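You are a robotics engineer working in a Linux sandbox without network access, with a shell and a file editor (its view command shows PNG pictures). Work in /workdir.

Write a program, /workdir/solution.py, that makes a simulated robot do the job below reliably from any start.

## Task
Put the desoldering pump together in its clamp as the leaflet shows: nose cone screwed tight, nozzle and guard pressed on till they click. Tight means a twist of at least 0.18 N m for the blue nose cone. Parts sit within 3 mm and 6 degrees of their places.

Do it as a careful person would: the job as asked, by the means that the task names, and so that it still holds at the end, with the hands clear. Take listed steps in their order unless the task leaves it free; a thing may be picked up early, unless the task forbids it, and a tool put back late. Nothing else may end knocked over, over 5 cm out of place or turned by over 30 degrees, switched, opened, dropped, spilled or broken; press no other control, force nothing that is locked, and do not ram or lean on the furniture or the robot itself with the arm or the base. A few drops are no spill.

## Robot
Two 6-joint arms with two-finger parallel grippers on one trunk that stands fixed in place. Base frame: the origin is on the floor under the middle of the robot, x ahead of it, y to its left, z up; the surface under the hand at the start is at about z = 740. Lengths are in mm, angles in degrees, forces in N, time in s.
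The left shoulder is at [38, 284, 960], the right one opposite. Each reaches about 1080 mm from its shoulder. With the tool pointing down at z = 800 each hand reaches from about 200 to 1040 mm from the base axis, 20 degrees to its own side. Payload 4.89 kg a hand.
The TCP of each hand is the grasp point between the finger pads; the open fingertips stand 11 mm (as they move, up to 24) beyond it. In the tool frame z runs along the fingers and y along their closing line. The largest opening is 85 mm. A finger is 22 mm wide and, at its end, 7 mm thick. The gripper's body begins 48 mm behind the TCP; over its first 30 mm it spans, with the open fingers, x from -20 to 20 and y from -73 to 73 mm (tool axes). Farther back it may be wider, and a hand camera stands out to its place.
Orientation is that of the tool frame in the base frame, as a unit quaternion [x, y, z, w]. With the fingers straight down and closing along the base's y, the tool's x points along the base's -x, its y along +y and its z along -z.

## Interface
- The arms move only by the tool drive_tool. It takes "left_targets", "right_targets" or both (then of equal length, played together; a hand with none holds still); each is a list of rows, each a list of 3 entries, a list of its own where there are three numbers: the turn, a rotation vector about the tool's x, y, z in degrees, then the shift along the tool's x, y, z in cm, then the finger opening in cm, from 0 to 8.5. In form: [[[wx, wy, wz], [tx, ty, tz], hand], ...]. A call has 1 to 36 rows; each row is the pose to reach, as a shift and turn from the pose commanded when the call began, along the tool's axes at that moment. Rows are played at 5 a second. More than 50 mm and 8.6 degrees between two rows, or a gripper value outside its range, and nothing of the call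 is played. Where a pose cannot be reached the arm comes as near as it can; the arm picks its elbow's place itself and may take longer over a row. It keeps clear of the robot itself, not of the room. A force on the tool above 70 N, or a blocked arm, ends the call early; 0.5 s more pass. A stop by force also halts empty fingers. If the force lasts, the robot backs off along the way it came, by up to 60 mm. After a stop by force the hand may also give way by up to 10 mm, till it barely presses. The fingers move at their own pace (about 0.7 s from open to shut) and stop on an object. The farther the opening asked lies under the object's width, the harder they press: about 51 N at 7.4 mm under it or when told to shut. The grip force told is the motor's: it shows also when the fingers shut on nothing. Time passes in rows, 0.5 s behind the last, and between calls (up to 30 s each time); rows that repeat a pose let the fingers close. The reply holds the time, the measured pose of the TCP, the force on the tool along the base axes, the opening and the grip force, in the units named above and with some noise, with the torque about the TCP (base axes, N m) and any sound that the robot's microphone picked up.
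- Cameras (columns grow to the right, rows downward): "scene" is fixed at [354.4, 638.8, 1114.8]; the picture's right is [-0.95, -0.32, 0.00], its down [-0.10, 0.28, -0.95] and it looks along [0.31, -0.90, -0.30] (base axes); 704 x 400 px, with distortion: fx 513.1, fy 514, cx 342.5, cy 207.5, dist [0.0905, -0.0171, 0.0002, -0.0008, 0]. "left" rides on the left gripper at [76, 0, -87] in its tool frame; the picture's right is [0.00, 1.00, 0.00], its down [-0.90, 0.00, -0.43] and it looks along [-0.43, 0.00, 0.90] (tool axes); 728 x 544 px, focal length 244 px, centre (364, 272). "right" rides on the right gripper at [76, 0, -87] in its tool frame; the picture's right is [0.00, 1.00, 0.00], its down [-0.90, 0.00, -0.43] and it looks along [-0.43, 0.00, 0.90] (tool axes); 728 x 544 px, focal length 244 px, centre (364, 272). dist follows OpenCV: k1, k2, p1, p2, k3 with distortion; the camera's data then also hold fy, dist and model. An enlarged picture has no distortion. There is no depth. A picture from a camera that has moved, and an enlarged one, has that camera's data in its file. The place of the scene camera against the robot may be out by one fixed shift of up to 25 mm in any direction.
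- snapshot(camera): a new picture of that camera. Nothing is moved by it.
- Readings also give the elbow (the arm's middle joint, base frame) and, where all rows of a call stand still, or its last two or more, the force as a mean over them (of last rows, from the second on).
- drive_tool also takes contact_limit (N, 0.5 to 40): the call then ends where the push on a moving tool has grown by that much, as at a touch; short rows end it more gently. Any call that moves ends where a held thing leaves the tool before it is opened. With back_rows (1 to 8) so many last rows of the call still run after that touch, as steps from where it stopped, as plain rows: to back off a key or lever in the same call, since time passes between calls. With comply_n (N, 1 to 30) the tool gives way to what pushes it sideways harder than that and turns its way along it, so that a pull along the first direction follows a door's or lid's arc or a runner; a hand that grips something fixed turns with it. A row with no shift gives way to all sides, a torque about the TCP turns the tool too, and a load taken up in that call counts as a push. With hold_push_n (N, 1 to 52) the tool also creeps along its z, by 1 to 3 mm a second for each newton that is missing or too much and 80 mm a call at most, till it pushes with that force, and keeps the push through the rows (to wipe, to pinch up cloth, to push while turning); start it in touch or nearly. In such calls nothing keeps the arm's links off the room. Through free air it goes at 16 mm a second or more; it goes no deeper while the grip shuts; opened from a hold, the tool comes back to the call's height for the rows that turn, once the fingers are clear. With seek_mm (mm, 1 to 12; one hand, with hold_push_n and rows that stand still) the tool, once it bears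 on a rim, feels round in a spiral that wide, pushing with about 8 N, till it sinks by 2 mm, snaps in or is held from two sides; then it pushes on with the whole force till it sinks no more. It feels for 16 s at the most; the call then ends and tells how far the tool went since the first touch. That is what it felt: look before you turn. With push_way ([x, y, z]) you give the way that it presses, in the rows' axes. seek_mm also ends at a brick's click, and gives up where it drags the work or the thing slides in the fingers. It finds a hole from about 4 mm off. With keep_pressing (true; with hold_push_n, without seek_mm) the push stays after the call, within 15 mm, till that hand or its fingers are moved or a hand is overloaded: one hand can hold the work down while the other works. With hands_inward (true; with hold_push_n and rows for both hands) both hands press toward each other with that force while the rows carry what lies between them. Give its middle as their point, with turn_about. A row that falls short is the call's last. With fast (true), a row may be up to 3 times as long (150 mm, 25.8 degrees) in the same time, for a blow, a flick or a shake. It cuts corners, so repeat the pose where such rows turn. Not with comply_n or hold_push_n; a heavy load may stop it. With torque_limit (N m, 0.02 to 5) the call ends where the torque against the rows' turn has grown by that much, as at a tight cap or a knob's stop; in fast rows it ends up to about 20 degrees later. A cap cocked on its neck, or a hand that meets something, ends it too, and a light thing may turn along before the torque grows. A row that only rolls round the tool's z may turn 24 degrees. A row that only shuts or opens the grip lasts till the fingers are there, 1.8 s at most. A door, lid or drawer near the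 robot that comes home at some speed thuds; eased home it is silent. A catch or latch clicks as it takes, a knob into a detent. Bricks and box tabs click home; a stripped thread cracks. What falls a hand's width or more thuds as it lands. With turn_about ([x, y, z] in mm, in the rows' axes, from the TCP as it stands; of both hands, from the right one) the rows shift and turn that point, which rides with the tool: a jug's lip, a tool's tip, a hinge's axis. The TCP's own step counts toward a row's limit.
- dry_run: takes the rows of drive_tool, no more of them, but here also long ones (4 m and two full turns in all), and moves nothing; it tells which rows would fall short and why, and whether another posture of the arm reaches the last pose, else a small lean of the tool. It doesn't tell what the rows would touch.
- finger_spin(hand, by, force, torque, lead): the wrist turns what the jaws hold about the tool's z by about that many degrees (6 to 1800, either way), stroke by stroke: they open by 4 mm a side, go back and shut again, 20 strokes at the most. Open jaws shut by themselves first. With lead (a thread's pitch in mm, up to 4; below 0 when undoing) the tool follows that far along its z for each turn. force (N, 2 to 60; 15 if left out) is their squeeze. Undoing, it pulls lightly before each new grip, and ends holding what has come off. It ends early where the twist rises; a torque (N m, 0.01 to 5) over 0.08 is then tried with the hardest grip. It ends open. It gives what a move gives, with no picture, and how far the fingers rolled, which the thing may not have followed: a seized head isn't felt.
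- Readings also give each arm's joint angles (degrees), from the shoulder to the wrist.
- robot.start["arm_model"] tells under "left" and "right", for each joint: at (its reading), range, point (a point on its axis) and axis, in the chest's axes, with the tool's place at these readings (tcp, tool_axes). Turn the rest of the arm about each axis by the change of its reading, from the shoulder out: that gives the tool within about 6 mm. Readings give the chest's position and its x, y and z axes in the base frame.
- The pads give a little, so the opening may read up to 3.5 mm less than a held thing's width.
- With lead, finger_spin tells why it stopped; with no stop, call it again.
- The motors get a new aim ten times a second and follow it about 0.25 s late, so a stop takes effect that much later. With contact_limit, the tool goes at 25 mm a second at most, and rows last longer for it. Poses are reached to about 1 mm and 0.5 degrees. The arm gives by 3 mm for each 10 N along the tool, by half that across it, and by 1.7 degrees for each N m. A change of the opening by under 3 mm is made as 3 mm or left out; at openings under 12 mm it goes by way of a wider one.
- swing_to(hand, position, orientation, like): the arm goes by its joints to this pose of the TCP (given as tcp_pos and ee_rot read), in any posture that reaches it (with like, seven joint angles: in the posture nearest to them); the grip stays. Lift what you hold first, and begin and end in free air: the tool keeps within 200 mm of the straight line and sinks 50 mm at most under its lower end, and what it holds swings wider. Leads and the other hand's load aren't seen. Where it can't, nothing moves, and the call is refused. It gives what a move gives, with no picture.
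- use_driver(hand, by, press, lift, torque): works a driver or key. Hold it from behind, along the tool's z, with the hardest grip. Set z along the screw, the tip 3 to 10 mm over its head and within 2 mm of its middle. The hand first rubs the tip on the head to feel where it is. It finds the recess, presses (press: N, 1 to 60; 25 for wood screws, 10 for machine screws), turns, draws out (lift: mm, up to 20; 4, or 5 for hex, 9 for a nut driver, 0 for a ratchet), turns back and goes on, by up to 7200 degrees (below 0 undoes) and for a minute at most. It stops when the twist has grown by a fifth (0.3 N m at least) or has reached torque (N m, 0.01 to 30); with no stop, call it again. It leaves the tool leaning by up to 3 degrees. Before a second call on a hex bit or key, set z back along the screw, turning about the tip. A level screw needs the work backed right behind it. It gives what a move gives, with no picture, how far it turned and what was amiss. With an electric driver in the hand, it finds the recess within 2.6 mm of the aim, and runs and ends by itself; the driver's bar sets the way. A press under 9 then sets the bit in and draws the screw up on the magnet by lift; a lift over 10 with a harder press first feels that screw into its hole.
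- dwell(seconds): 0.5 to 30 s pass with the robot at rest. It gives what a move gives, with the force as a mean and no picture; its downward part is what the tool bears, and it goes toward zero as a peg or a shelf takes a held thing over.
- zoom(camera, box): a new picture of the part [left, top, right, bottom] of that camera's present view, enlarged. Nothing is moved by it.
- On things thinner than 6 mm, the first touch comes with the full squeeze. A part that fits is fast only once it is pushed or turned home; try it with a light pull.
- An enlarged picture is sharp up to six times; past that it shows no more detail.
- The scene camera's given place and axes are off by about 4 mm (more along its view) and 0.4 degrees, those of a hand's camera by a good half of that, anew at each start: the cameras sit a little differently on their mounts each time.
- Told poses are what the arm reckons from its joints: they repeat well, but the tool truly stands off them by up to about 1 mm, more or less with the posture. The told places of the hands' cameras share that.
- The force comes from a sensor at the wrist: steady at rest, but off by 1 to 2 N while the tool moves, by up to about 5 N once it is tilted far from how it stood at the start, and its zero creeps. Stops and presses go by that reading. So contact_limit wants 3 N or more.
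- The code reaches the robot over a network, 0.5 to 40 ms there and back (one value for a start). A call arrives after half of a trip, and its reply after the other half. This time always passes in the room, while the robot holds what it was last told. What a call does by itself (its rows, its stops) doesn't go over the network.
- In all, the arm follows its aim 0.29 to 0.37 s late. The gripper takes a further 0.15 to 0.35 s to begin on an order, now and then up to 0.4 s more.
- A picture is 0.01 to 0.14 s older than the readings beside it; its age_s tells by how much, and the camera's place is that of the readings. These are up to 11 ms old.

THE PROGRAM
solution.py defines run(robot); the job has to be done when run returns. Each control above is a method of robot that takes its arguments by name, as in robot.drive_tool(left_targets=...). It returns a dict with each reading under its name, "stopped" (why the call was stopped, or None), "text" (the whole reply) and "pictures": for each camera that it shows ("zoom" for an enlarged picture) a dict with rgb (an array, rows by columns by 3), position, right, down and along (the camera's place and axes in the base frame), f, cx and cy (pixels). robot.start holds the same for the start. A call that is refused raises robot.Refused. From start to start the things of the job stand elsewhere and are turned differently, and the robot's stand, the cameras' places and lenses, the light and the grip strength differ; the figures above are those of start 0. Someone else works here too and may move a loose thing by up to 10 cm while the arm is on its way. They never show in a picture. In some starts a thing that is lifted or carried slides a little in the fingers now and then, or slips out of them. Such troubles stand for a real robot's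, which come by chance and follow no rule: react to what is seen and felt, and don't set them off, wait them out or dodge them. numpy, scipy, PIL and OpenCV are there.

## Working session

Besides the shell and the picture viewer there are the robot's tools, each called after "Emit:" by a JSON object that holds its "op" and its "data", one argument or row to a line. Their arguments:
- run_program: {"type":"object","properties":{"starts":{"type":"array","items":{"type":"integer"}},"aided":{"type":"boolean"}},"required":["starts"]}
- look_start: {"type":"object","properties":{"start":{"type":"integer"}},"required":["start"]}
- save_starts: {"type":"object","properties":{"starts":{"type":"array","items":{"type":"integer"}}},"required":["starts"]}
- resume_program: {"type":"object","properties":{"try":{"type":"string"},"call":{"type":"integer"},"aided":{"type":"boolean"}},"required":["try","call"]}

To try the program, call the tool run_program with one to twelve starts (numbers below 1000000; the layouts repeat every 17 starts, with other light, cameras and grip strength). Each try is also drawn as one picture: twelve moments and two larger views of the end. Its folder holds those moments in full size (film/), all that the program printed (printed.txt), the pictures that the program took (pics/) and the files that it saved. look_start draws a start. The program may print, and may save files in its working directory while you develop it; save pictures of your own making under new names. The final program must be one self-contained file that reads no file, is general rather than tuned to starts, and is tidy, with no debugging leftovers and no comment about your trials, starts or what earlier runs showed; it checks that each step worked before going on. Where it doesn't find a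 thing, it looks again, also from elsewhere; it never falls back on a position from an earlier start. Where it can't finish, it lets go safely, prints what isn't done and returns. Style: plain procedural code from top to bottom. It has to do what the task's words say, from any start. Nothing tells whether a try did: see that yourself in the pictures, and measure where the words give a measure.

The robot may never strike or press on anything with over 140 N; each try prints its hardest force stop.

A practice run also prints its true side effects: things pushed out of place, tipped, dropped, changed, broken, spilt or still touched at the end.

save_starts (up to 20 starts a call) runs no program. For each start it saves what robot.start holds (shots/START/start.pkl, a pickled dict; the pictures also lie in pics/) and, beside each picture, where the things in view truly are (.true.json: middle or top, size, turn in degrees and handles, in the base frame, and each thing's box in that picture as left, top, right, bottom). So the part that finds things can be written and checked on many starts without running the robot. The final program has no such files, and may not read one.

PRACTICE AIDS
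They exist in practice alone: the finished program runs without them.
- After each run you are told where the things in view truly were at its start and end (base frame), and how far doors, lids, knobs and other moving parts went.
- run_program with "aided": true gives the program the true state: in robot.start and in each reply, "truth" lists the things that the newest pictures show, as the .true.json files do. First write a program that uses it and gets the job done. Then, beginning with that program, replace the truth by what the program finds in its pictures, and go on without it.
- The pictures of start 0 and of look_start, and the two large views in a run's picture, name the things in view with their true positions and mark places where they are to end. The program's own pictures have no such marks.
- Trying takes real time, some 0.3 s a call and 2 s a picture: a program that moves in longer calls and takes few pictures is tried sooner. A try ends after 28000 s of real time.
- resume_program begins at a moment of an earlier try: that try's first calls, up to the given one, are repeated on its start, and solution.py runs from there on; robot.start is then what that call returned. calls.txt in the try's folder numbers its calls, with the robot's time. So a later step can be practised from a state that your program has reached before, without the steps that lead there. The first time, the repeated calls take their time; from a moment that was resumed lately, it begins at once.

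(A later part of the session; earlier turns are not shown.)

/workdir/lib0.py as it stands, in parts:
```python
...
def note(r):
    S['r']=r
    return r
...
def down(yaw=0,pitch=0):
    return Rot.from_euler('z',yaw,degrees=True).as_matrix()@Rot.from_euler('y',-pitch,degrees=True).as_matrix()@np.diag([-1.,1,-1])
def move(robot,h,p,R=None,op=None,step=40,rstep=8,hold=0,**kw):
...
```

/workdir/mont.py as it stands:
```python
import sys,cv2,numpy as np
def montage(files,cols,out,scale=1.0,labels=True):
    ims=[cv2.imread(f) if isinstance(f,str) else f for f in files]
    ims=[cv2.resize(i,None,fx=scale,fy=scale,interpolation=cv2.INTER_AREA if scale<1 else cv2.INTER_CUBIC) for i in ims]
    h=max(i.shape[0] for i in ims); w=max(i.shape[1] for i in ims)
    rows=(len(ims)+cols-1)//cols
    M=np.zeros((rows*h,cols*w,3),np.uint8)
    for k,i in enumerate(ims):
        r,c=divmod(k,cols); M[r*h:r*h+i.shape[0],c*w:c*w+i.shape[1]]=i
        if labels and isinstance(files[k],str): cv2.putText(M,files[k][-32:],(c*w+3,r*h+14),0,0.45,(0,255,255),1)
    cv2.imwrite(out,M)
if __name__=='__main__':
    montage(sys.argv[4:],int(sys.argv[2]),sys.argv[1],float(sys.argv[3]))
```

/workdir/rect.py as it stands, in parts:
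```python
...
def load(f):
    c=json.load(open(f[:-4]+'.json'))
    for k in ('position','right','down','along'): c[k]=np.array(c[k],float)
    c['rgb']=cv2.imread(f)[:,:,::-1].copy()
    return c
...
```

View /workdir/v/a.png

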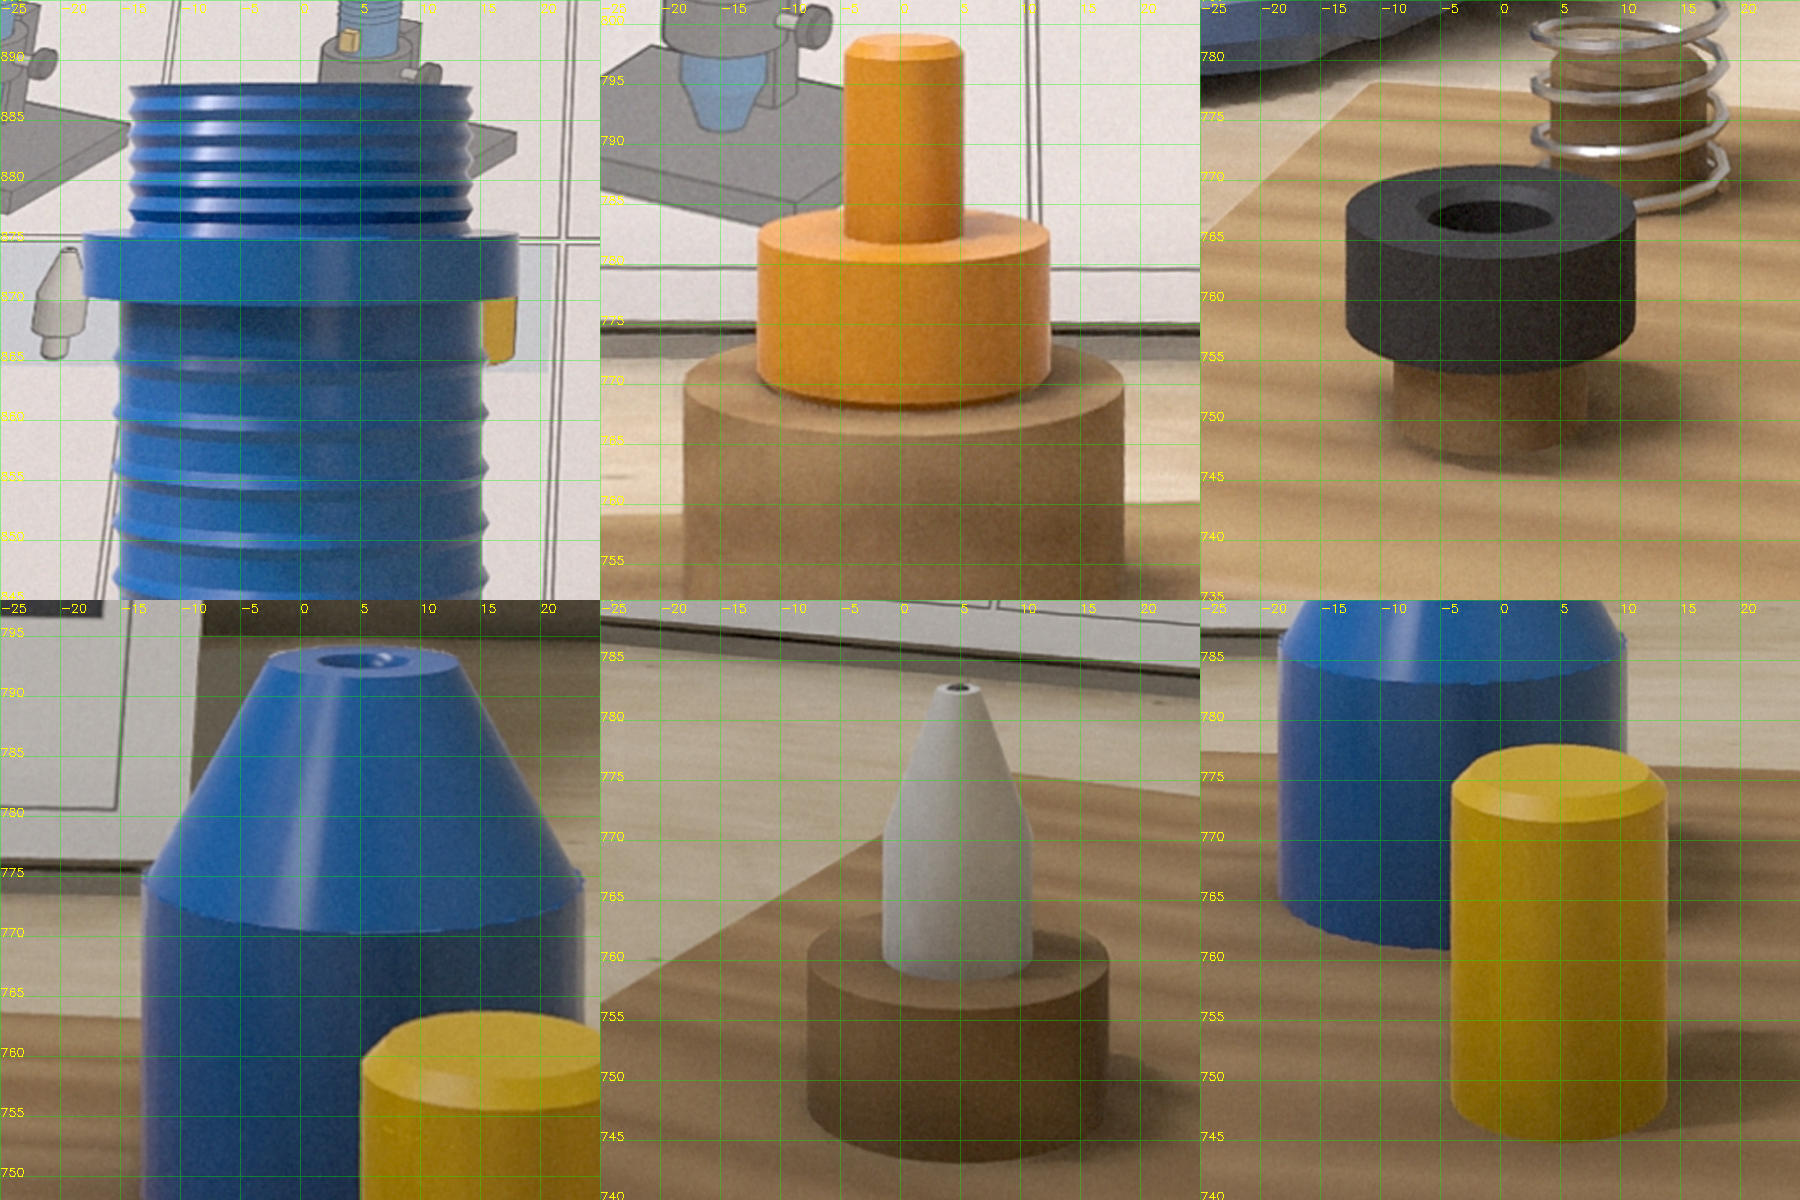

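```bash
cd /workdir; cat lib0.py > solution.py; cat >> solution.py <<'E'
def run(robot):
    note(robot.start)
    h='left'
    move(robot,h,[450,250,900],down(0,0),hold=0)
    for i in range(3):
        r=note(robot.dwell(seconds=0.5)); print(r['t'],r[h+'_tcp_pos'],r[h+'_ee_rot'])
    for d in (0.03,0.03,0.03,-0.03,-0.03,-0.03,0.1,0.1,-0.1,-0.1,2,-2):
        r=note(robot.drive_tool(left_targets=[[[0,0,0],[d,0,0],8.5]])); print(d,r['t'],r[h+'_tcp_pos'],r[h+'_ee_rot'])
    for i in range(2):
        r=note(robot.dwell(seconds=0.5)); print(r['t'],r[h+'_tcp_pos'],r[h+'_ee_rot'])
    for op in (85,40,0):
        move(robot,h,[450,250,900],down(0,0),op=op,hold=4)
        robot.snapshot(camera=h)
        if op==85:
            robot.zoom(camera=h,box=[190,300,350,420]); robot.zoom(camera=h,box=[400,300,560,420])
        robot.zoom(camera=h,box=[244,270,484,450])
    r=robot.dry_run(left_targets=[[[0,0,0],[-60,0,0],8.5]]); print(r)
    move(robot,h,[450,250,900],down(0,0),op=85,hold=4)
    move(robot,h,[450,150,900],down(0,0),op=85,hold=0)
    move(robot,'right',[450,-200,1000],down(90,0),op=85,hold=0)
    robot.snapshot(camera='right')
    move(robot,'right',[450,-100,880],down(90,45),op=85,hold=0)
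    robot.snapshot(camera='right')
    robot.zoom(camera='right',box=[244,200,484,380])
    robot.snapshot(camera='scene')
E
```

```text
(no output)
```

Emit:
{"op": "run_program", "data": {
  "starts": [0]
}}

```text
start 0: the program ran to its end; ended at 32 s after 38 calls; force stops 0; side effects: none; picture: runs/004_start0/film.png
truly, at the start (base frame, mm): clamped pump barrel middle [634.0, -42.0, 813.0], turned 70.0 degrees; long steel spring middle [664.0, 172.0, 796.0], turned -101.0 degrees; orange piston middle [651.0, 103.0, 775.0], turned -101.0 degrees; black piston seal middle [603.0, 184.0, 762.0], turned -101.0 degrees; red fibre gasket middle [590.0, 115.0, 760.0], turned -101.0 degrees; blue nose cone middle [664.0, -181.0, 772.0], turned -33.0 degrees; white nozzle middle [644.0, -279.0, 756.0], turned -169.0 degrees; yellow nozzle guard middle [615.0, -232.0, 759.0], turned 86.0 degrees; piston rest middle [628.0, 143.0, 755.0], turned -101.0 degrees; blue work t-shirt middle [752.0, 356.0, 783.0], its own corners (two of the hem, then the upper outer ends) [[870.0, 289.0, 742.0], [758.0, 358.0, 741.0], [783.0, 487.0, 741.0], [761.0, 245.0, 741.0]], the middle of its top edge [635.0, 389.0, 743.0], 14% lying open; nozzle rest middle [624.0, -232.0, 751.0], turned -80.0 degrees; desoldering pump leaflet middle [861.0, -41.0, 873.0], turned -96.0 degrees
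truly, at the end (base frame, mm): clamped pump barrel middle [634.0, -42.0, 813.0], turned 70.0 degrees; long steel spring middle [664.0, 172.0, 796.0], turned -101.0 degrees; orange piston middle [651.0, 103.0, 775.0], turned -101.0 degrees; black piston seal middle [603.0, 184.0, 762.0], turned -101.0 degrees; red fibre gasket middle [590.0, 115.0, 760.0], turned -101.0 degrees; blue nose cone middle [664.0, -181.0, 772.0], turned -33.0 degrees; white nozzle middle [644.0, -279.0, 756.0], turned -169.0 degrees; yellow nozzle guard middle [615.0, -232.0, 759.0], turned 86.0 degrees; piston rest middle [628.0, 143.0, 755.0], turned -101.0 degrees; nozzle rest middle [624.0, -232.0, 751.0], turned -80.0 degrees; blue work t-shirt middle [752.0, 356.0, 783.0], its own corners (two of the hem, then the upper outer ends) [[870.0, 289.0, 742.0], [758.0, 358.0, 741.0], [783.0, 487.0, 741.0], [761.0, 245.0, 741.0]], the middle of its top edge [635.0, 389.0, 743.0], 14% lying open; desoldering pump leaflet middle [861.0, -41.0, 873.0], turned -96.0 degrees
move left [450 250 900] -> [449.4, 250.2, 900.4] F [0.0, -0.4, 0.1] op 85.3 t 2.3 None
3.3 [449.8, 250.3, 900.4] [0.0, 1.0, 0.0, 0.001]
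4.3 [449.8, 250.3, 900.4] [0.0, 1.0, 0.0, 0.001]
5.3 [449.8, 250.3, 900.4] [0.0, 1.0, 0.0, 0.001]
0.03 6.2 [449.8, 250.3, 900.4] [0.0, 1.0, 0.0, 0.001]
0.03 7.1 [449.8, 250.3, 900.4] [0.0, 1.0, 0.0, 0.001]
0.03 8.0 [449.0, 249.7, 900.5] [0.0, 1.0, 0.0, 0.001]
-0.03 8.9 [449.0, 249.7, 900.5] [0.0, 1.0, 0.0, 0.001]
-0.03 9.8 [450.0, 250.0, 900.5] [0.0, 1.0, 0.0, 0.0]
-0.03 10.7 [450.0, 250.0, 900.5] [0.0, 1.0, 0.0, 0.001]
0.1 11.6 [449.0, 249.9, 900.6] [0.0, 1.0, 0.0, 0.001]
0.1 12.4 [447.8, 250.3, 900.4] [0.0, 1.0, 0.0, 0.001]
-0.1 13.3 [448.9, 250.5, 900.6] [0.0, 1.0, 0.0, 0.0]
-0.1 14.2 [450.2, 250.0, 900.6] [0.0, 1.0, 0.0, 0.0]
2 15.1 [430.2, 250.0, 900.1] [0.0, 1.0, 0.0, 0.001]
-2 16.0 [449.8, 250.2, 900.5] [0.0, 1.0, 0.0, 0.0]
17.0 [449.6, 250.2, 900.4] [0.0, 1.0, 0.0, 0.001]
18.0 [449.6, 250.2, 900.4] [0.0, 1.0, 0.0, 0.001]
move left [450 250 900] -> [449.6, 250.2, 900.4] F [-0.9, -0.3, -0.2] op 85.3 t 19.7 None
move left [450 250 900] -> [451.5, 249.3, 899.4] F [-0.7, -0.1, -0.2] op 40.3 t 21.6 None
move left [450 250 900] -> [449.6, 250.6, 900.2] F [-0.5, 0.0, 0.2] op 0.0 t 23.3 None
{'stopped': None, 'text': 'left hand would fall short: row 1 (row 1: joint 3 at its end (1 is at the shoulder); short by 97.0 mm and 0.0 degrees; no clear posture reaches the last pose from here)', 'left hand would fall short': 'row 1 (row 1: joint 3 at its end (1 is at the shoulder); short by 97.0 mm and 0.0 degrees; no clear posture reaches the last pose from here)', 'pictures': {}}
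move left [450 250 900] -> [449.9, 249.9, 900.2] F [-0.6, -0.2, 0.3] op 84.7 t 25.1 None
move left [450 150 900] -> [449.2, 149.9, 899.3] F [-0.3, -0.3, 0.4] op 84.7 t 26.4 None
move right [ 450 -200 1000] -> [449.9, -199.4, 999.8] F [0.2, 0.4, 0.0] op 85.3 t 29.5 None
move right [ 450 -100  880] -> [450.6, -100.9, 880.5] F [-0.1, -0.2, -0.1] op 85.3 t 31.4 None
```

```bash
cd /workdir/runs/004_start0/pics; ls *.png | tr '\n' ' '; python3 ../../../mont.py ../../../v/a.png 3 0.8 $(ls *zoom*.png | head -6)
```

```text
000_left.png 000_right.png 000_scene.png 023_left.png 024_zoom.png 025_zoom.png 026_zoom.png 029_left.png 030_zoom.png 032_left.png 033_zoom.png 039_right.png 041_right.png 042_zoom.png 043_scene.png 
```

View /workdir/v/a.png

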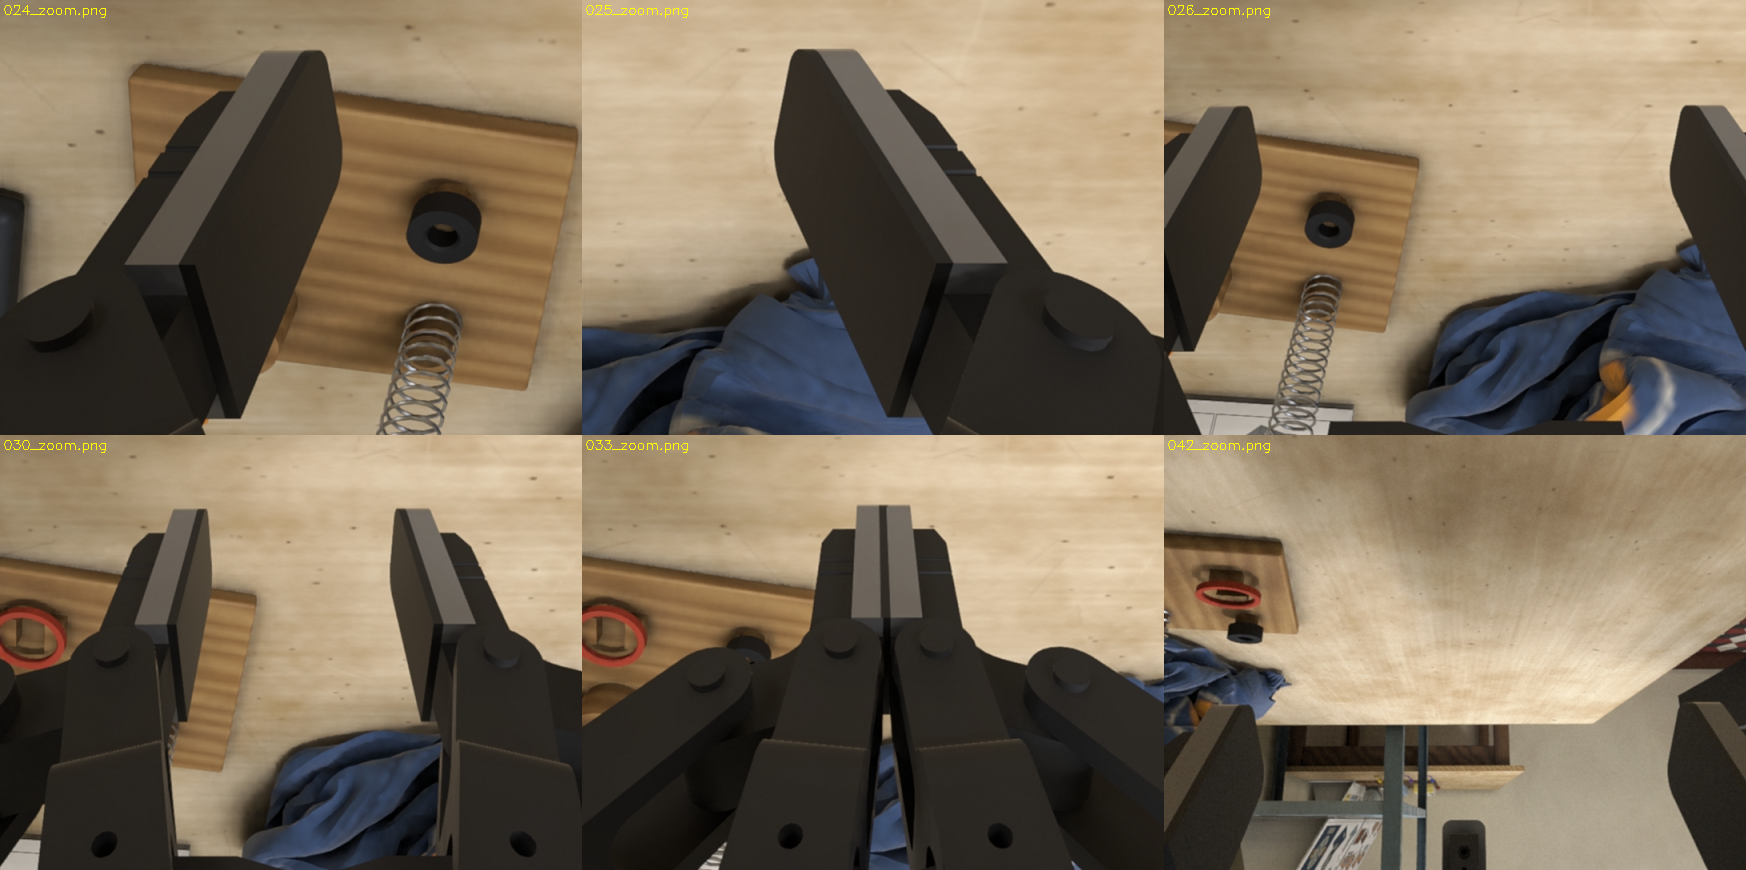

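```bash
cd /workdir; python3 -c "
from mont import montage
import cv2
ims=[]
for i in range(17):
    im=cv2.imread(f'shots/{i}/pics/000_right.png')[140:400,260:728].copy(); cv2.putText(im,str(i),(5,20),0,0.7,(0,0,0),2); ims.append(im)
montage(ims,4,'v/a.png',1.0)
"
```

```text
(no output)
```

View /workdir/v/a.png

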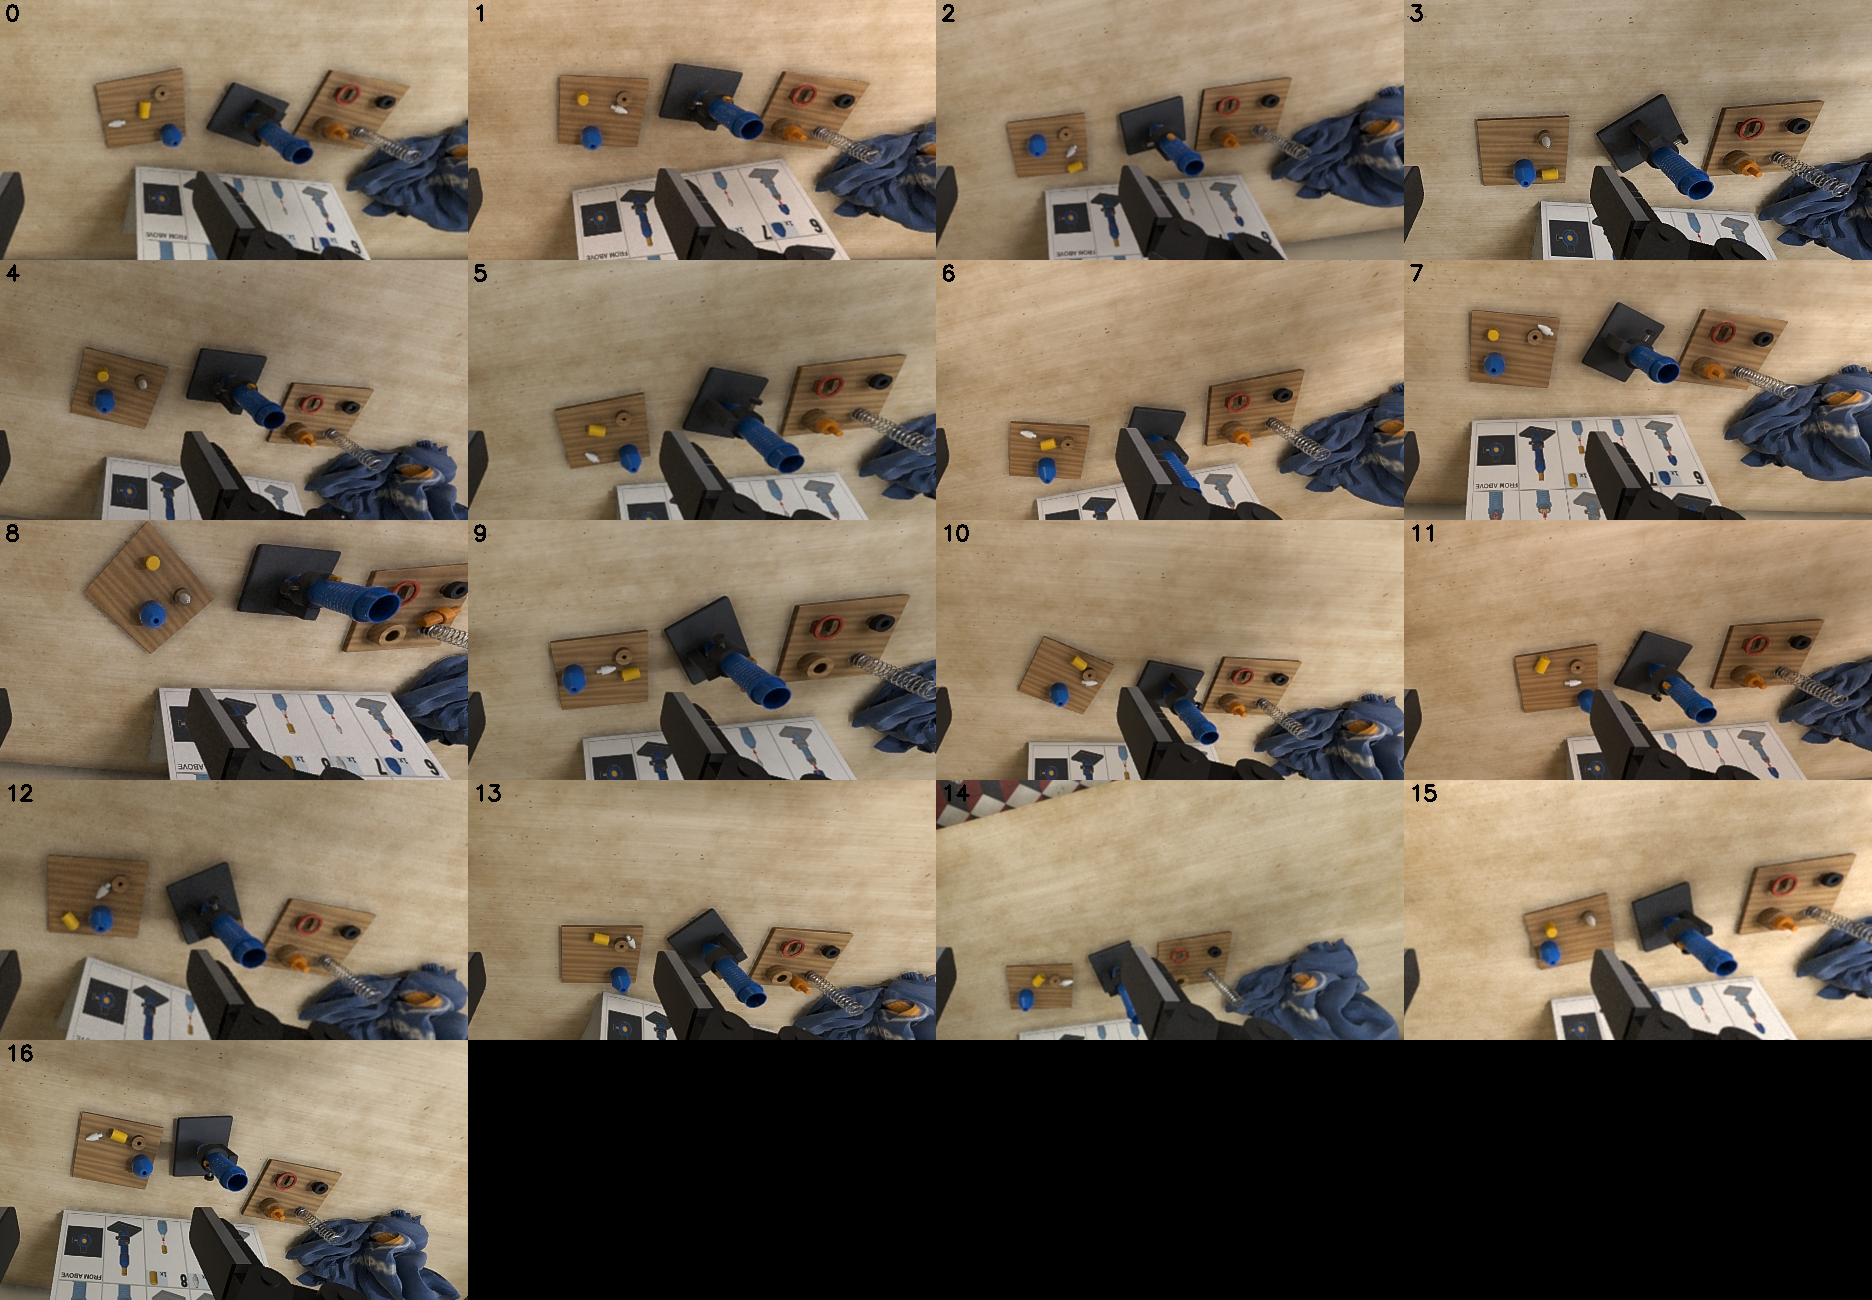

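```bash
cd /workdir; cat > k0.py <<'E'
import numpy as np, cv2, pickle
from scipy.spatial.transform import Rotation
np.set_printoptions(precision=2,suppress=True,linewidth=160)
UP = np.array([0.0, 0.0, 1.0])
SIDE = {"left": 1, "right": -1}
UPPER_ARM, FOREARM, ARM_OFFSET, WRIST, TOOL = 425.0, 392.0, 134.0, 100.0, 242.0
S = {'grip':{'left':85.,'right':85.}}
def unit(v): return np.asarray(v,float)/np.linalg.norm(v)
def turn(axis, deg): return Rotation.from_rotvec(unit(axis)*np.radians(deg)).as_matrix()
def shoulder(hand): return np.array([60.,420.*SIDE[hand],960.])
def forward(hand,q):
    s=SIDE[hand]; j1,j2,j4,j5,j6,j7=np.radians(q)
    out=np.array([np.cos(j1),-s*np.sin(j1),0]); n=np.cross(UP,out)
    w1=shoulder(hand)+out*(UPPER_ARM*np.sin(j2)+FOREARM*np.sin(j2+j4))+UP*(UPPER_ARM*np.cos(j2)+FOREARM*np.cos(j2+j4))-s*ARM_OFFSET*n
    e=j5-j2-j4; u=out*np.cos(e)+UP*np.sin(e)
    z=(out*np.sin(e)-UP*np.cos(e))*np.sin(j6)-s*n*np.cos(j6)
    x=turn(-s*z,np.degrees(j7))@-u
    return w1+WRIST*u+TOOL*z, np.column_stack([x,np.cross(z,x),z])
def inverse(hand,p,R):
    s=SIDE[hand]; z=R[:,2]; w=p-TOOL*z-shoulder(hand)
    psi=np.arctan2(w[1],w[0])+s*np.arcsin(min(1,ARM_OFFSET/np.hypot(w[0],w[1])))
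    out=np.array([np.cos(psi),np.sin(psi),0]); n=np.cross(UP,out)
    u=unit(np.cross(z,n)); a,b=(w-WRIST*u)@out,(w-WRIST*u)[2]
    D=np.hypot(a,b)
    j4=np.arccos(np.clip((D*D-UPPER_ARM**2-FOREARM**2)/(2*UPPER_ARM*FOREARM),-1,1))
    j2=np.arctan2(a,b)-np.arctan2(FOREARM*np.sin(j4),UPPER_ARM+FOREARM*np.cos(j4))
    j5=j2+j4+np.arctan2(u[2],u@out)
    j6=np.arccos(-s*z@n)
    j7=np.arctan2(np.cross(-u,R[:,0])@(-s*z),-u@R[:,0])
    return np.degrees([-s*psi,j2,j4,j5,j6,j7]), UPPER_ARM+FOREARM-D
def note(r):
    S['r']=r; return r
def pose(h):
    r=S['r']; return np.array(r[h+'_tcp_pos'],float), Rotation.from_quat(r[h+'_ee_rot']).as_matrix()
def down(yaw=0,pitch=0,roll=0):
    return turn(UP,yaw)@turn([0,1,0],-pitch)@turn(UP,roll)@np.diag([-1.,1,-1])
def play(robot,h,poses,op=None,verbose=True,**kw):
    if op is not None: S['grip'][h]=op
    for i in range(0,len(poses),36):
        p0,R0=pose(h)
        rows=[[list(Rotation.from_matrix(R0.T@R).as_rotvec(degrees=True)),list(R0.T@(p-p0)/10),S['grip'][h]/10] for p,R in poses[i:i+36]]
        r=note(robot.drive_tool(**{h+'_targets':rows},**kw))
    if verbose: print('%6.1f'%r['t'],h,poses[-1][0],'->',r[h+'_tcp_pos'],'F',r[h+'_ft_force'],'T',r[h+'_torque'],'op',r[h+'_opening'],r[h+'_gripper_force'],r['stopped'],extra(r))
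    return r
def extra(r):
    return {k:v for k,v in r.items() if not k.startswith(('left_','right_','chest','left joints','right joints')) and k not in('t','text','pictures','stopped','truth')}
def move(robot,h,p,R=None,op=None,step=40,rstep=8,hold=0,**kw):
    p0,R0=pose(h); p=np.array(p,float)
    if R is None: R=R0
    w=Rotation.from_matrix(R0.T@R).as_rotvec()
    n=int(max(1,np.ceil(np.linalg.norm(p-p0)/step),np.ceil(np.degrees(np.linalg.norm(w))/rstep)))
    return play(robot,h,[(p0+(p-p0)*k/n,R0@Rotation.from_rotvec(w*k/n).as_matrix()) for k in list(range(1,n+1))+[n]*hold],op,**kw)
def travel(robot,h,p,R,op=None,hold=0,**kw):
    p0,R0=pose(h); p=np.array(p,float)
    q0,q1=inverse(h,p0,R0)[0],inverse(h,p,R)[0]
    Rs=[forward(h,q0+(q1-q0)*k)[1] for k in np.linspace(0,1,21)]
    ang=max(np.degrees(Rotation.from_matrix(a.T@b).magnitude()) for a,b in zip(Rs,Rs[1:]))*20
    n=int(max(1,np.ceil(np.linalg.norm(p-p0)/40),np.ceil(ang/8)))
    return play(robot,h,[(p0+(p-p0)*k/n,forward(h,q0+(q1-q0)*k/n)[1]) for k in list(range(1,n+1))+[n]*hold],op,**kw)
CAM_AT=np.array([76.,0,-87.]); a_=np.radians(25.5)
CAM_AXES=np.array([[0,1,0],[-np.cos(a_),0,-np.sin(a_)],[-np.sin(a_),0,np.cos(a_)]])
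def zoomat(robot,h,P,size,tag=None):
    p,R=pose(h); d=CAM_AXES@(R.T@(np.array(P,float)-p)-CAM_AT)
    u,v=364+244.1*d[0]/d[2],272+244.1*d[1]/d[2]
    half=max(45.5,244.1*size/2/d[2]); u=np.clip(u,half*4/3,728-half*4/3); v=np.clip(v,half,544-half)
    r=robot.zoom(camera=h,box=[int(u-half*4/3),int(v-half),int(u+half*4/3),int(v+half)])
    c=dict(r['pictures']['zoom']); c['tcp']=p; c['R']=R; c['hand']=h; c['opening']=S['r'][h+'_opening']; c['tag']=tag; c['P']=np.array(P,float)
    S.setdefault('pics',[]).append(c)
    return c
def dump(): pickle.dump(S.get('pics',[]),open('pics.pkl','wb'))
def truth(robot,name):
    for t in robot.start['truth']:
        if name in t['name']: return t
E
python3 - <<'E'
exec(open('k0.py').read())
for i in (0,5):
  s=pickle.load(open(f'shots/{i}/start.pkl','rb')); note(s)
  for h in SIDE:
    print(inverse(h,*pose(h)), s[h+'_joint angles'], forward(h,inverse(h,*pose(h))[0])[0]-pose(h)[0], s['arm_model'][h]['point'][0])
print(inverse('left',np.array([599.5,-20.2,1000.2]),down(0,45)))
q=inverse('right',np.array([599.5,-20.2,1000.2]),down(30,45,70))[0]; print(forward('right',q)[1]-down(30,45,70))
for P in ([846,-21],[817,-31],[812,49],[801,-18],[694,-140]):
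    print(P,[[round(inverse(h,np.array(P+[z],float),down())[1]) for z in (900,930,980,1000)] for h in SIDE])
E
cat k0.py > solution.py; cat >> solution.py <<'E'
def run(robot):
    note(robot.start)
    B=np.array(truth(robot,'barrel')['centre'][:2]+[887.])
    for h in ('left','right'):
        home=pose(h)
        travel(robot,h,B+[0,0,120],down())
        for z in (120,50):
          for roll in (0,90,-90):
            R=down(0,0,roll+(30 if h=='right' else -30))
            travel(robot,h,B+[0,0,z],R,hold=1); zoomat(robot,h,B,60,'cal')
        for yaw,pitch,roll in ((0,45,0),(0,70,0),(45,40,0),(-45,40,0),(0,45,90),(0,45,-90)):
            R=down(yaw+(30 if h=='right' else -30),pitch,roll)
            travel(robot,h,B+[0,0,60]-40*R[:,2],R,hold=1); zoomat(robot,h,B,60,'cal')
        for d in ((60,0,50),(-60,0,50),(0,60,50),(0,-60,50),(60,0,120)):
            travel(robot,h,B+d,down(),hold=1); zoomat(robot,h,B,60,'cal')
        for rep in range(3):
          travel(robot,h,B+[rep*10-10,5,120],down())
          for z in (60,55,52,49,46,43,40):
            move(robot,h,B+[0,0,z],down())
        travel(robot,h,home[0],home[1])
    dump()
E
```

```text
(array([  9.26,  18.88,  83.27, 102.27,  90.02,   9.26]), np.float64(205.99432385537523)) [9.2, 18.9, 0.0, 83.2, 102.2, 90.0, 9.2] [0. 0. 0.] [60.0, 420.0, 0.0]
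(array([ -1.84,  -1.15, 100.96,  99.93,  90.  ,  -1.84]), np.float64(296.4813281247542)) [-1.8, -1.1, 0.0, 100.9, 99.8, 90.0, -1.8] [0. 0. 0.] [60.0, -420.0, 0.0]
(array([ -1.01,   0.31, 110.19, 110.39,  90.  ,  -1.01]), np.float64(348.70845618810694)) [-1.0, 0.3, 0.0, 110.2, 110.4, 90.0, -1.0] [-0.  0. -0.] [60.0, 420.0, 0.0]
(array([ 11.99,   5.06, 103.62, 108.68,  90.  ,  11.99]), np.float64(311.1938213730149)) [12.0, 5.1, 0.0, 103.6, 108.7, 90.0, 12.0] [-0.  0.  0.] [60.0, -420.0, 0.0]
(array([ 36.58,  23.67, 104.18, 166.62, 114.92,  27.69]), np.float64(314.3276494943025))
[[ 0.  0.  0.]
 [ 0. -0. -0.]
 [ 0.  0. -0.]]
[846, -21] [[5, -2, -16, -23], [25, 17, 2, -4]]
[817, -31] [[25, 17, 3, -4], [54, 47, 32, 25]]
[812, 49] [[67, 59, 44, 37], [20, 12, -2, -9]]
[801, -18] [[45, 37, 22, 15], [62, 55, 39, 32]]
[694, -140] [[60, 52, 36, 30], [209, 199, 181, 172]]
```

Emit:
{"op": "run_program", "data": {
  "starts": [4],
  "aided": true
}}

```text
start 4: the program ran to its end; ended at 158 s after 120 calls; force stops 0; side effects: none; picture: runs/005_start4/film.png
truly, at the start (base frame, mm): clamped pump barrel middle [633.0, -99.0, 813.0], turned -97.0 degrees; long steel spring middle [745.0, 129.0, 796.0], turned -94.0 degrees; orange piston middle [740.0, 59.0, 775.0], turned -94.0 degrees; black piston seal middle [683.0, 133.0, 762.0], turned -94.0 degrees; red fibre gasket middle [678.0, 64.0, 760.0], turned -94.0 degrees; blue nose cone middle [672.0, -312.0, 772.0], turned 81.0 degrees; white nozzle middle [638.0, -247.0, 769.0], turned -104.0 degrees; yellow nozzle guard middle [621.0, -315.0, 763.0], turned -104.0 degrees; nozzle rest middle [660.0, -288.0, 751.0], turned -104.0 degrees; piston rest middle [713.0, 96.0, 755.0], turned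 -94.0 degrees
truly, at the end (base frame, mm): clamped pump barrel middle [633.0, -99.0, 813.0], turned -97.0 degrees; long steel spring middle [745.0, 129.0, 796.0], turned -94.0 degrees; orange piston middle [740.0, 59.0, 775.0], turned -94.0 degrees; black piston seal middle [683.0, 133.0, 762.0], turned -94.0 degrees; red fibre gasket middle [678.0, 64.0, 760.0], turned -94.0 degrees; blue nose cone middle [672.0, -312.0, 772.0], turned 81.0 degrees; white nozzle middle [638.0, -247.0, 769.0], turned -104.0 degrees; yellow nozzle guard middle [621.0, -315.0, 763.0], turned -104.0 degrees; nozzle rest middle [660.0, -288.0, 751.0], turned -104.0 degrees; piston rest middle [713.0, 96.0, 755.0], turned -94.0 degrees
.4, 0.5] T [-0.05, -0.08, -0.01] op 85.1 0.0 None {}
 138.7 right [633. -99. 936.] -> [633.1, -98.3, 936.1] F [-0.7, 0.3, 0.4] T [-0.02, -0.11, 0.0] op 85.1 0.0 None {}
 139.5 right [633. -99. 933.] -> [632.7, -99.3, 932.9] F [-0.3, 0.2, 0.6] T [-0.03, -0.06, -0.01] op 85.1 0.2 None {}
 140.3 right [633. -99. 930.] -> [634.0, -99.7, 929.6] F [-0.6, 0.1, 0.5] T [-0.02, -0.1, 0.0] op 85.1 0.1 None {}
 141.2 right [633. -99. 927.] -> [632.8, -98.4, 927.7] F [-0.3, 0.0, 0.4] T [0.01, -0.06, 0.0] op 85.1 0.0 None {}
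 142.2 right [ 633.  -94. 1007.] -> [632.8, -94.0, 1006.6] F [-0.5, 0.1, -0.7] T [-0.01, -0.09, -0.01] op 85.1 0.1 None {}
 143.2 right [633. -99. 947.] -> [632.6, -99.6, 947.1] F [-0.3, 0.2, 0.3] T [-0.02, -0.07, 0.0] op 85.1 0.2 None {}
 144.1 right [633. -99. 942.] -> [633.9, -98.6, 942.2] F [-0.3, 0.0, 0.3] T [-0.01, -0.04, 0.01] op 85.1 0.0 None {}
 144.9 right [633. -99. 939.] -> [632.5, -99.5, 938.8] F [-0.5, 0.2, 1.0] T [-0.01, -0.1, 0.01] op 85.1 0.1 None {}
 145.7 right [633. -99. 936.] -> [632.6, -98.2, 935.5] F [-0.1, -0.3, 0.5] T [0.05, -0.03, 0.0] op 85.1 0.1 None {}
 146.6 right [633. -99. 933.] -> [633.6, -99.4, 933.4] F [-0.1, 0.3, 0.6] T [-0.04, -0.02, 0.0] op 85.1 0.0 None {}
 147.4 right [633. -99. 930.] -> [632.7, -99.4, 930.1] F [0.2, 0.0, 0.5] T [0.0, 0.0, 0.0] op 85.1 0.1 None {}
 148.2 right [633. -99. 927.] -> [632.7, -98.4, 926.8] F [0.3, 0.1, 0.1] T [0.0, 0.04, 0.0] op 85.1 0.2 None {}
 149.7 right [ 643.  -94. 1007.] -> [643.6, -94.0, 1006.5] F [-0.6, 0.1, 0.1] T [-0.01, -0.09, -0.01] op 85.1 0.1 None {}
 150.8 right [633. -99. 947.] -> [632.8, -99.6, 947.4] F [-0.4, 0.1, 0.8] T [-0.02, -0.07, 0.01] op 85.1 0.2 None {}
 151.6 right [633. -99. 942.] -> [632.8, -98.6, 942.0] F [-0.3, -0.2, 0.1] T [0.04, -0.06, 0.0] op 85.1 0.0 None {}
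 152.4 right [633. -99. 939.] -> [633.4, -98.9, 939.0] F [-0.3, 0.0, 0.5] T [0.0, -0.06, 0.0] op 85.1 0.1 None {}
 153.3 right [633. -99. 936.] -> [633.0, -99.8, 935.9] F [0.3, 0.1, 0.4] T [0.0, 0.05, 0.0] op 85.1 0.1 None {}
 154.1 right [633. -99. 933.] -> [633.3, -98.6, 933.0] F [-0.3, -0.2, 0.3] T [0.03, -0.05, 0.0] op 85.1 0.0 None {}
 154.9 right [633. -99. 930.] -> [632.9, -99.4, 930.5] F [-0.1, 0.1, 0.1] T [-0.02, -0.02, -0.01] op 85.1 0.0 None {}
 155.8 right [633. -99. 927.] -> [633.0, -98.5, 926.2] F [0.1, 0.0, 0.6] T [-0.01, -0.01, 0.0] op 85.1 0.1 None {}
 157.8 right [ 546.6 -317.5 1062.5] -> [546.2, -317.2, 1063.9] F [-0.1, -0.1, 0.0] T [0.01, -0.01, -0.01] op 85.1 0.0 None {}
```

```bash
cd /workdir; python3 - <<'E'
import re,numpy as np
np.set_printoptions(precision=1,suppress=True)
cmd={'left':np.array([599.5,126.0,1101.0]),'right':np.array([546.5,-317.4,1062.5])}; me={k:v.copy() for k,v in cmd.items()}
for l in open('runs/005_start4/printed.txt'):
    m=re.match(r'\s*([\d.]+) (\w+) \[(.*?)\] -> \[(.*?)\]',l)
    if not m: continue
    h=m[2]; t=np.array(m[3].split(),float); x=np.array(m[4].split(','),float)
    d=t-me[h]; cmd[h]=cmd[h]+d; me[h]=x
    if h=='left' and float(m[1])>40: print(m[1],h,'step',d,'cmd',cmd[h],'meas-cmd',x-cmd[h])
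E
```

```text
45.4 left step [ 0.1 -0.6  0.7] cmd [608.8 -84.9 975.4] meas-cmd [-0.4  0.3 -0.3]
49.7 left step [ 84.6 -14.4 -38.1] cmd [693.4 -99.3 937.3] meas-cmd [-1.  -0.4 -0.6]
51.1 left step [-119.4    0.7    0.3] cmd [574.  -98.6 937.6] meas-cmd [-0.7 -1.2 -0.8]
52.6 left step [59.7 60.8  0.2] cmd [633.7 -37.8 937.8] meas-cmd [-0.8 -0.7 -0.2]
54.3 left step [   0.1 -120.5   -0.6] cmd [ 633.8 -158.3  937.2] meas-cmd [-0.9 -0.7 -0.5]
55.8 left step [60.1 60.  70.3] cmd [ 693.9  -98.3 1007.5] meas-cmd [-0.8 -0.7  0.1]
56.8 left step [-70.1   5.   -0.6] cmd [ 623.8  -93.3 1006.9] meas-cmd [-1.3 -0.5 -0.7]
57.9 left step [ 10.5  -5.2 -59.2] cmd [634.3 -98.5 947.7] meas-cmd [-0.8 -0.3 -0.9]
58.7 left step [-0.5 -0.2 -4.8] cmd [633.8 -98.7 942.9] meas-cmd [-0.6 -0.2 -0.2]
59.5 left step [-0.2 -0.1 -3.7] cmd [633.6 -98.8 939.2] meas-cmd [-1.2  0.   0.2]
60.3 left step [ 0.6 -0.2 -3.4] cmd [634.2 -99.  935.8] meas-cmd [-0.4  0.2 -0.8]
61.2 left step [-0.8 -0.2 -2. ] cmd [633.4 -99.2 933.8] meas-cmd [-0.9 -0.6 -0.3]
62.0 left step [ 0.5  0.8 -3.5] cmd [633.9 -98.4 930.3] meas-cmd [-1.  -0.5  0. ]
62.8 left step [ 0.1 -0.1 -3.3] cmd [634.  -98.5 927. ] meas-cmd [-0.9 -0.5  0.2]
63.9 left step [-0.1  5.  79.8] cmd [ 633.9  -93.5 1006.8] meas-cmd [-1.1 -0.5 -0.5]
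64.9 left step [  0.2  -5.  -59.3] cmd [634.1 -98.5 947.5] meas-cmd [-1.1 -1.3  0. ]
65.7 left step [ 0.   0.8 -5.5] cmd [634.1 -97.7 942. ] meas-cmd [-1.  -0.6 -0.1]
66.6 left step [-0.1 -0.7 -2.9] cmd [634.  -98.4 939.1] meas-cmd [-0.7 -1.3 -0.3]
67.4 left step [-0.3  0.7 -2.8] cmd [633.7 -97.7 936.3] meas-cmd [-1.3 -0.7 -0.6]
68.2 left step [ 0.6 -0.6 -2.7] cmd [634.3 -98.3 933.6] meas-cmd [-1.4 -0.2 -0.7]
69.1 left step [ 0.1 -0.5 -2.9] cmd [634.4 -98.8 930.7] meas-cmd [-1.7 -0.9  0.2]
69.9 left step [ 0.3  0.7 -3.9] cmd [634.7 -98.1 926.8] meas-cmd [-0.7 -0.6  0.1]
71.1 left step [ 9.   4.7 80.1] cmd [ 643.7  -93.4 1006.9] meas-cmd [-1.7 -0.5 -0.7]
72.2 left step [ -9.   -5.1 -59.2] cmd [634.7 -98.5 947.7] meas-cmd [-1.2 -0.2  0. ]
73.0 left step [-0.5 -0.3 -5.7] cmd [634.2 -98.8 942. ] meas-cmd [-1.6 -1.1  0.3]
73.8 left step [ 0.4  0.9 -3.3] cmd [634.6 -97.9 938.7] meas-cmd [-1.3 -0.8 -0.1]
74.7 left step [-0.3 -0.3 -2.6] cmd [634.3 -98.2 936.1] meas-cmd [-0.8 -0.7  0. ]
75.5 left step [-0.5 -0.1 -3.1] cmd [633.8 -98.3 933. ] meas-cmd [-1.7 -0.7 -0.5]
76.3 left step [ 0.9  0.  -2.5] cmd [634.7 -98.3 930.5] meas-cmd [-1.6 -0.4 -0.4]
77.1 left step [-0.1 -0.3 -3.1] cmd [634.6 -98.6 927.4] meas-cmd [-1.4 -0.1 -0.5]
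79.4 left step [-33.7 224.7 174.1] cmd [ 600.9  126.1 1101.5] meas-cmd [-1.2 -0.5 -0.3]
```

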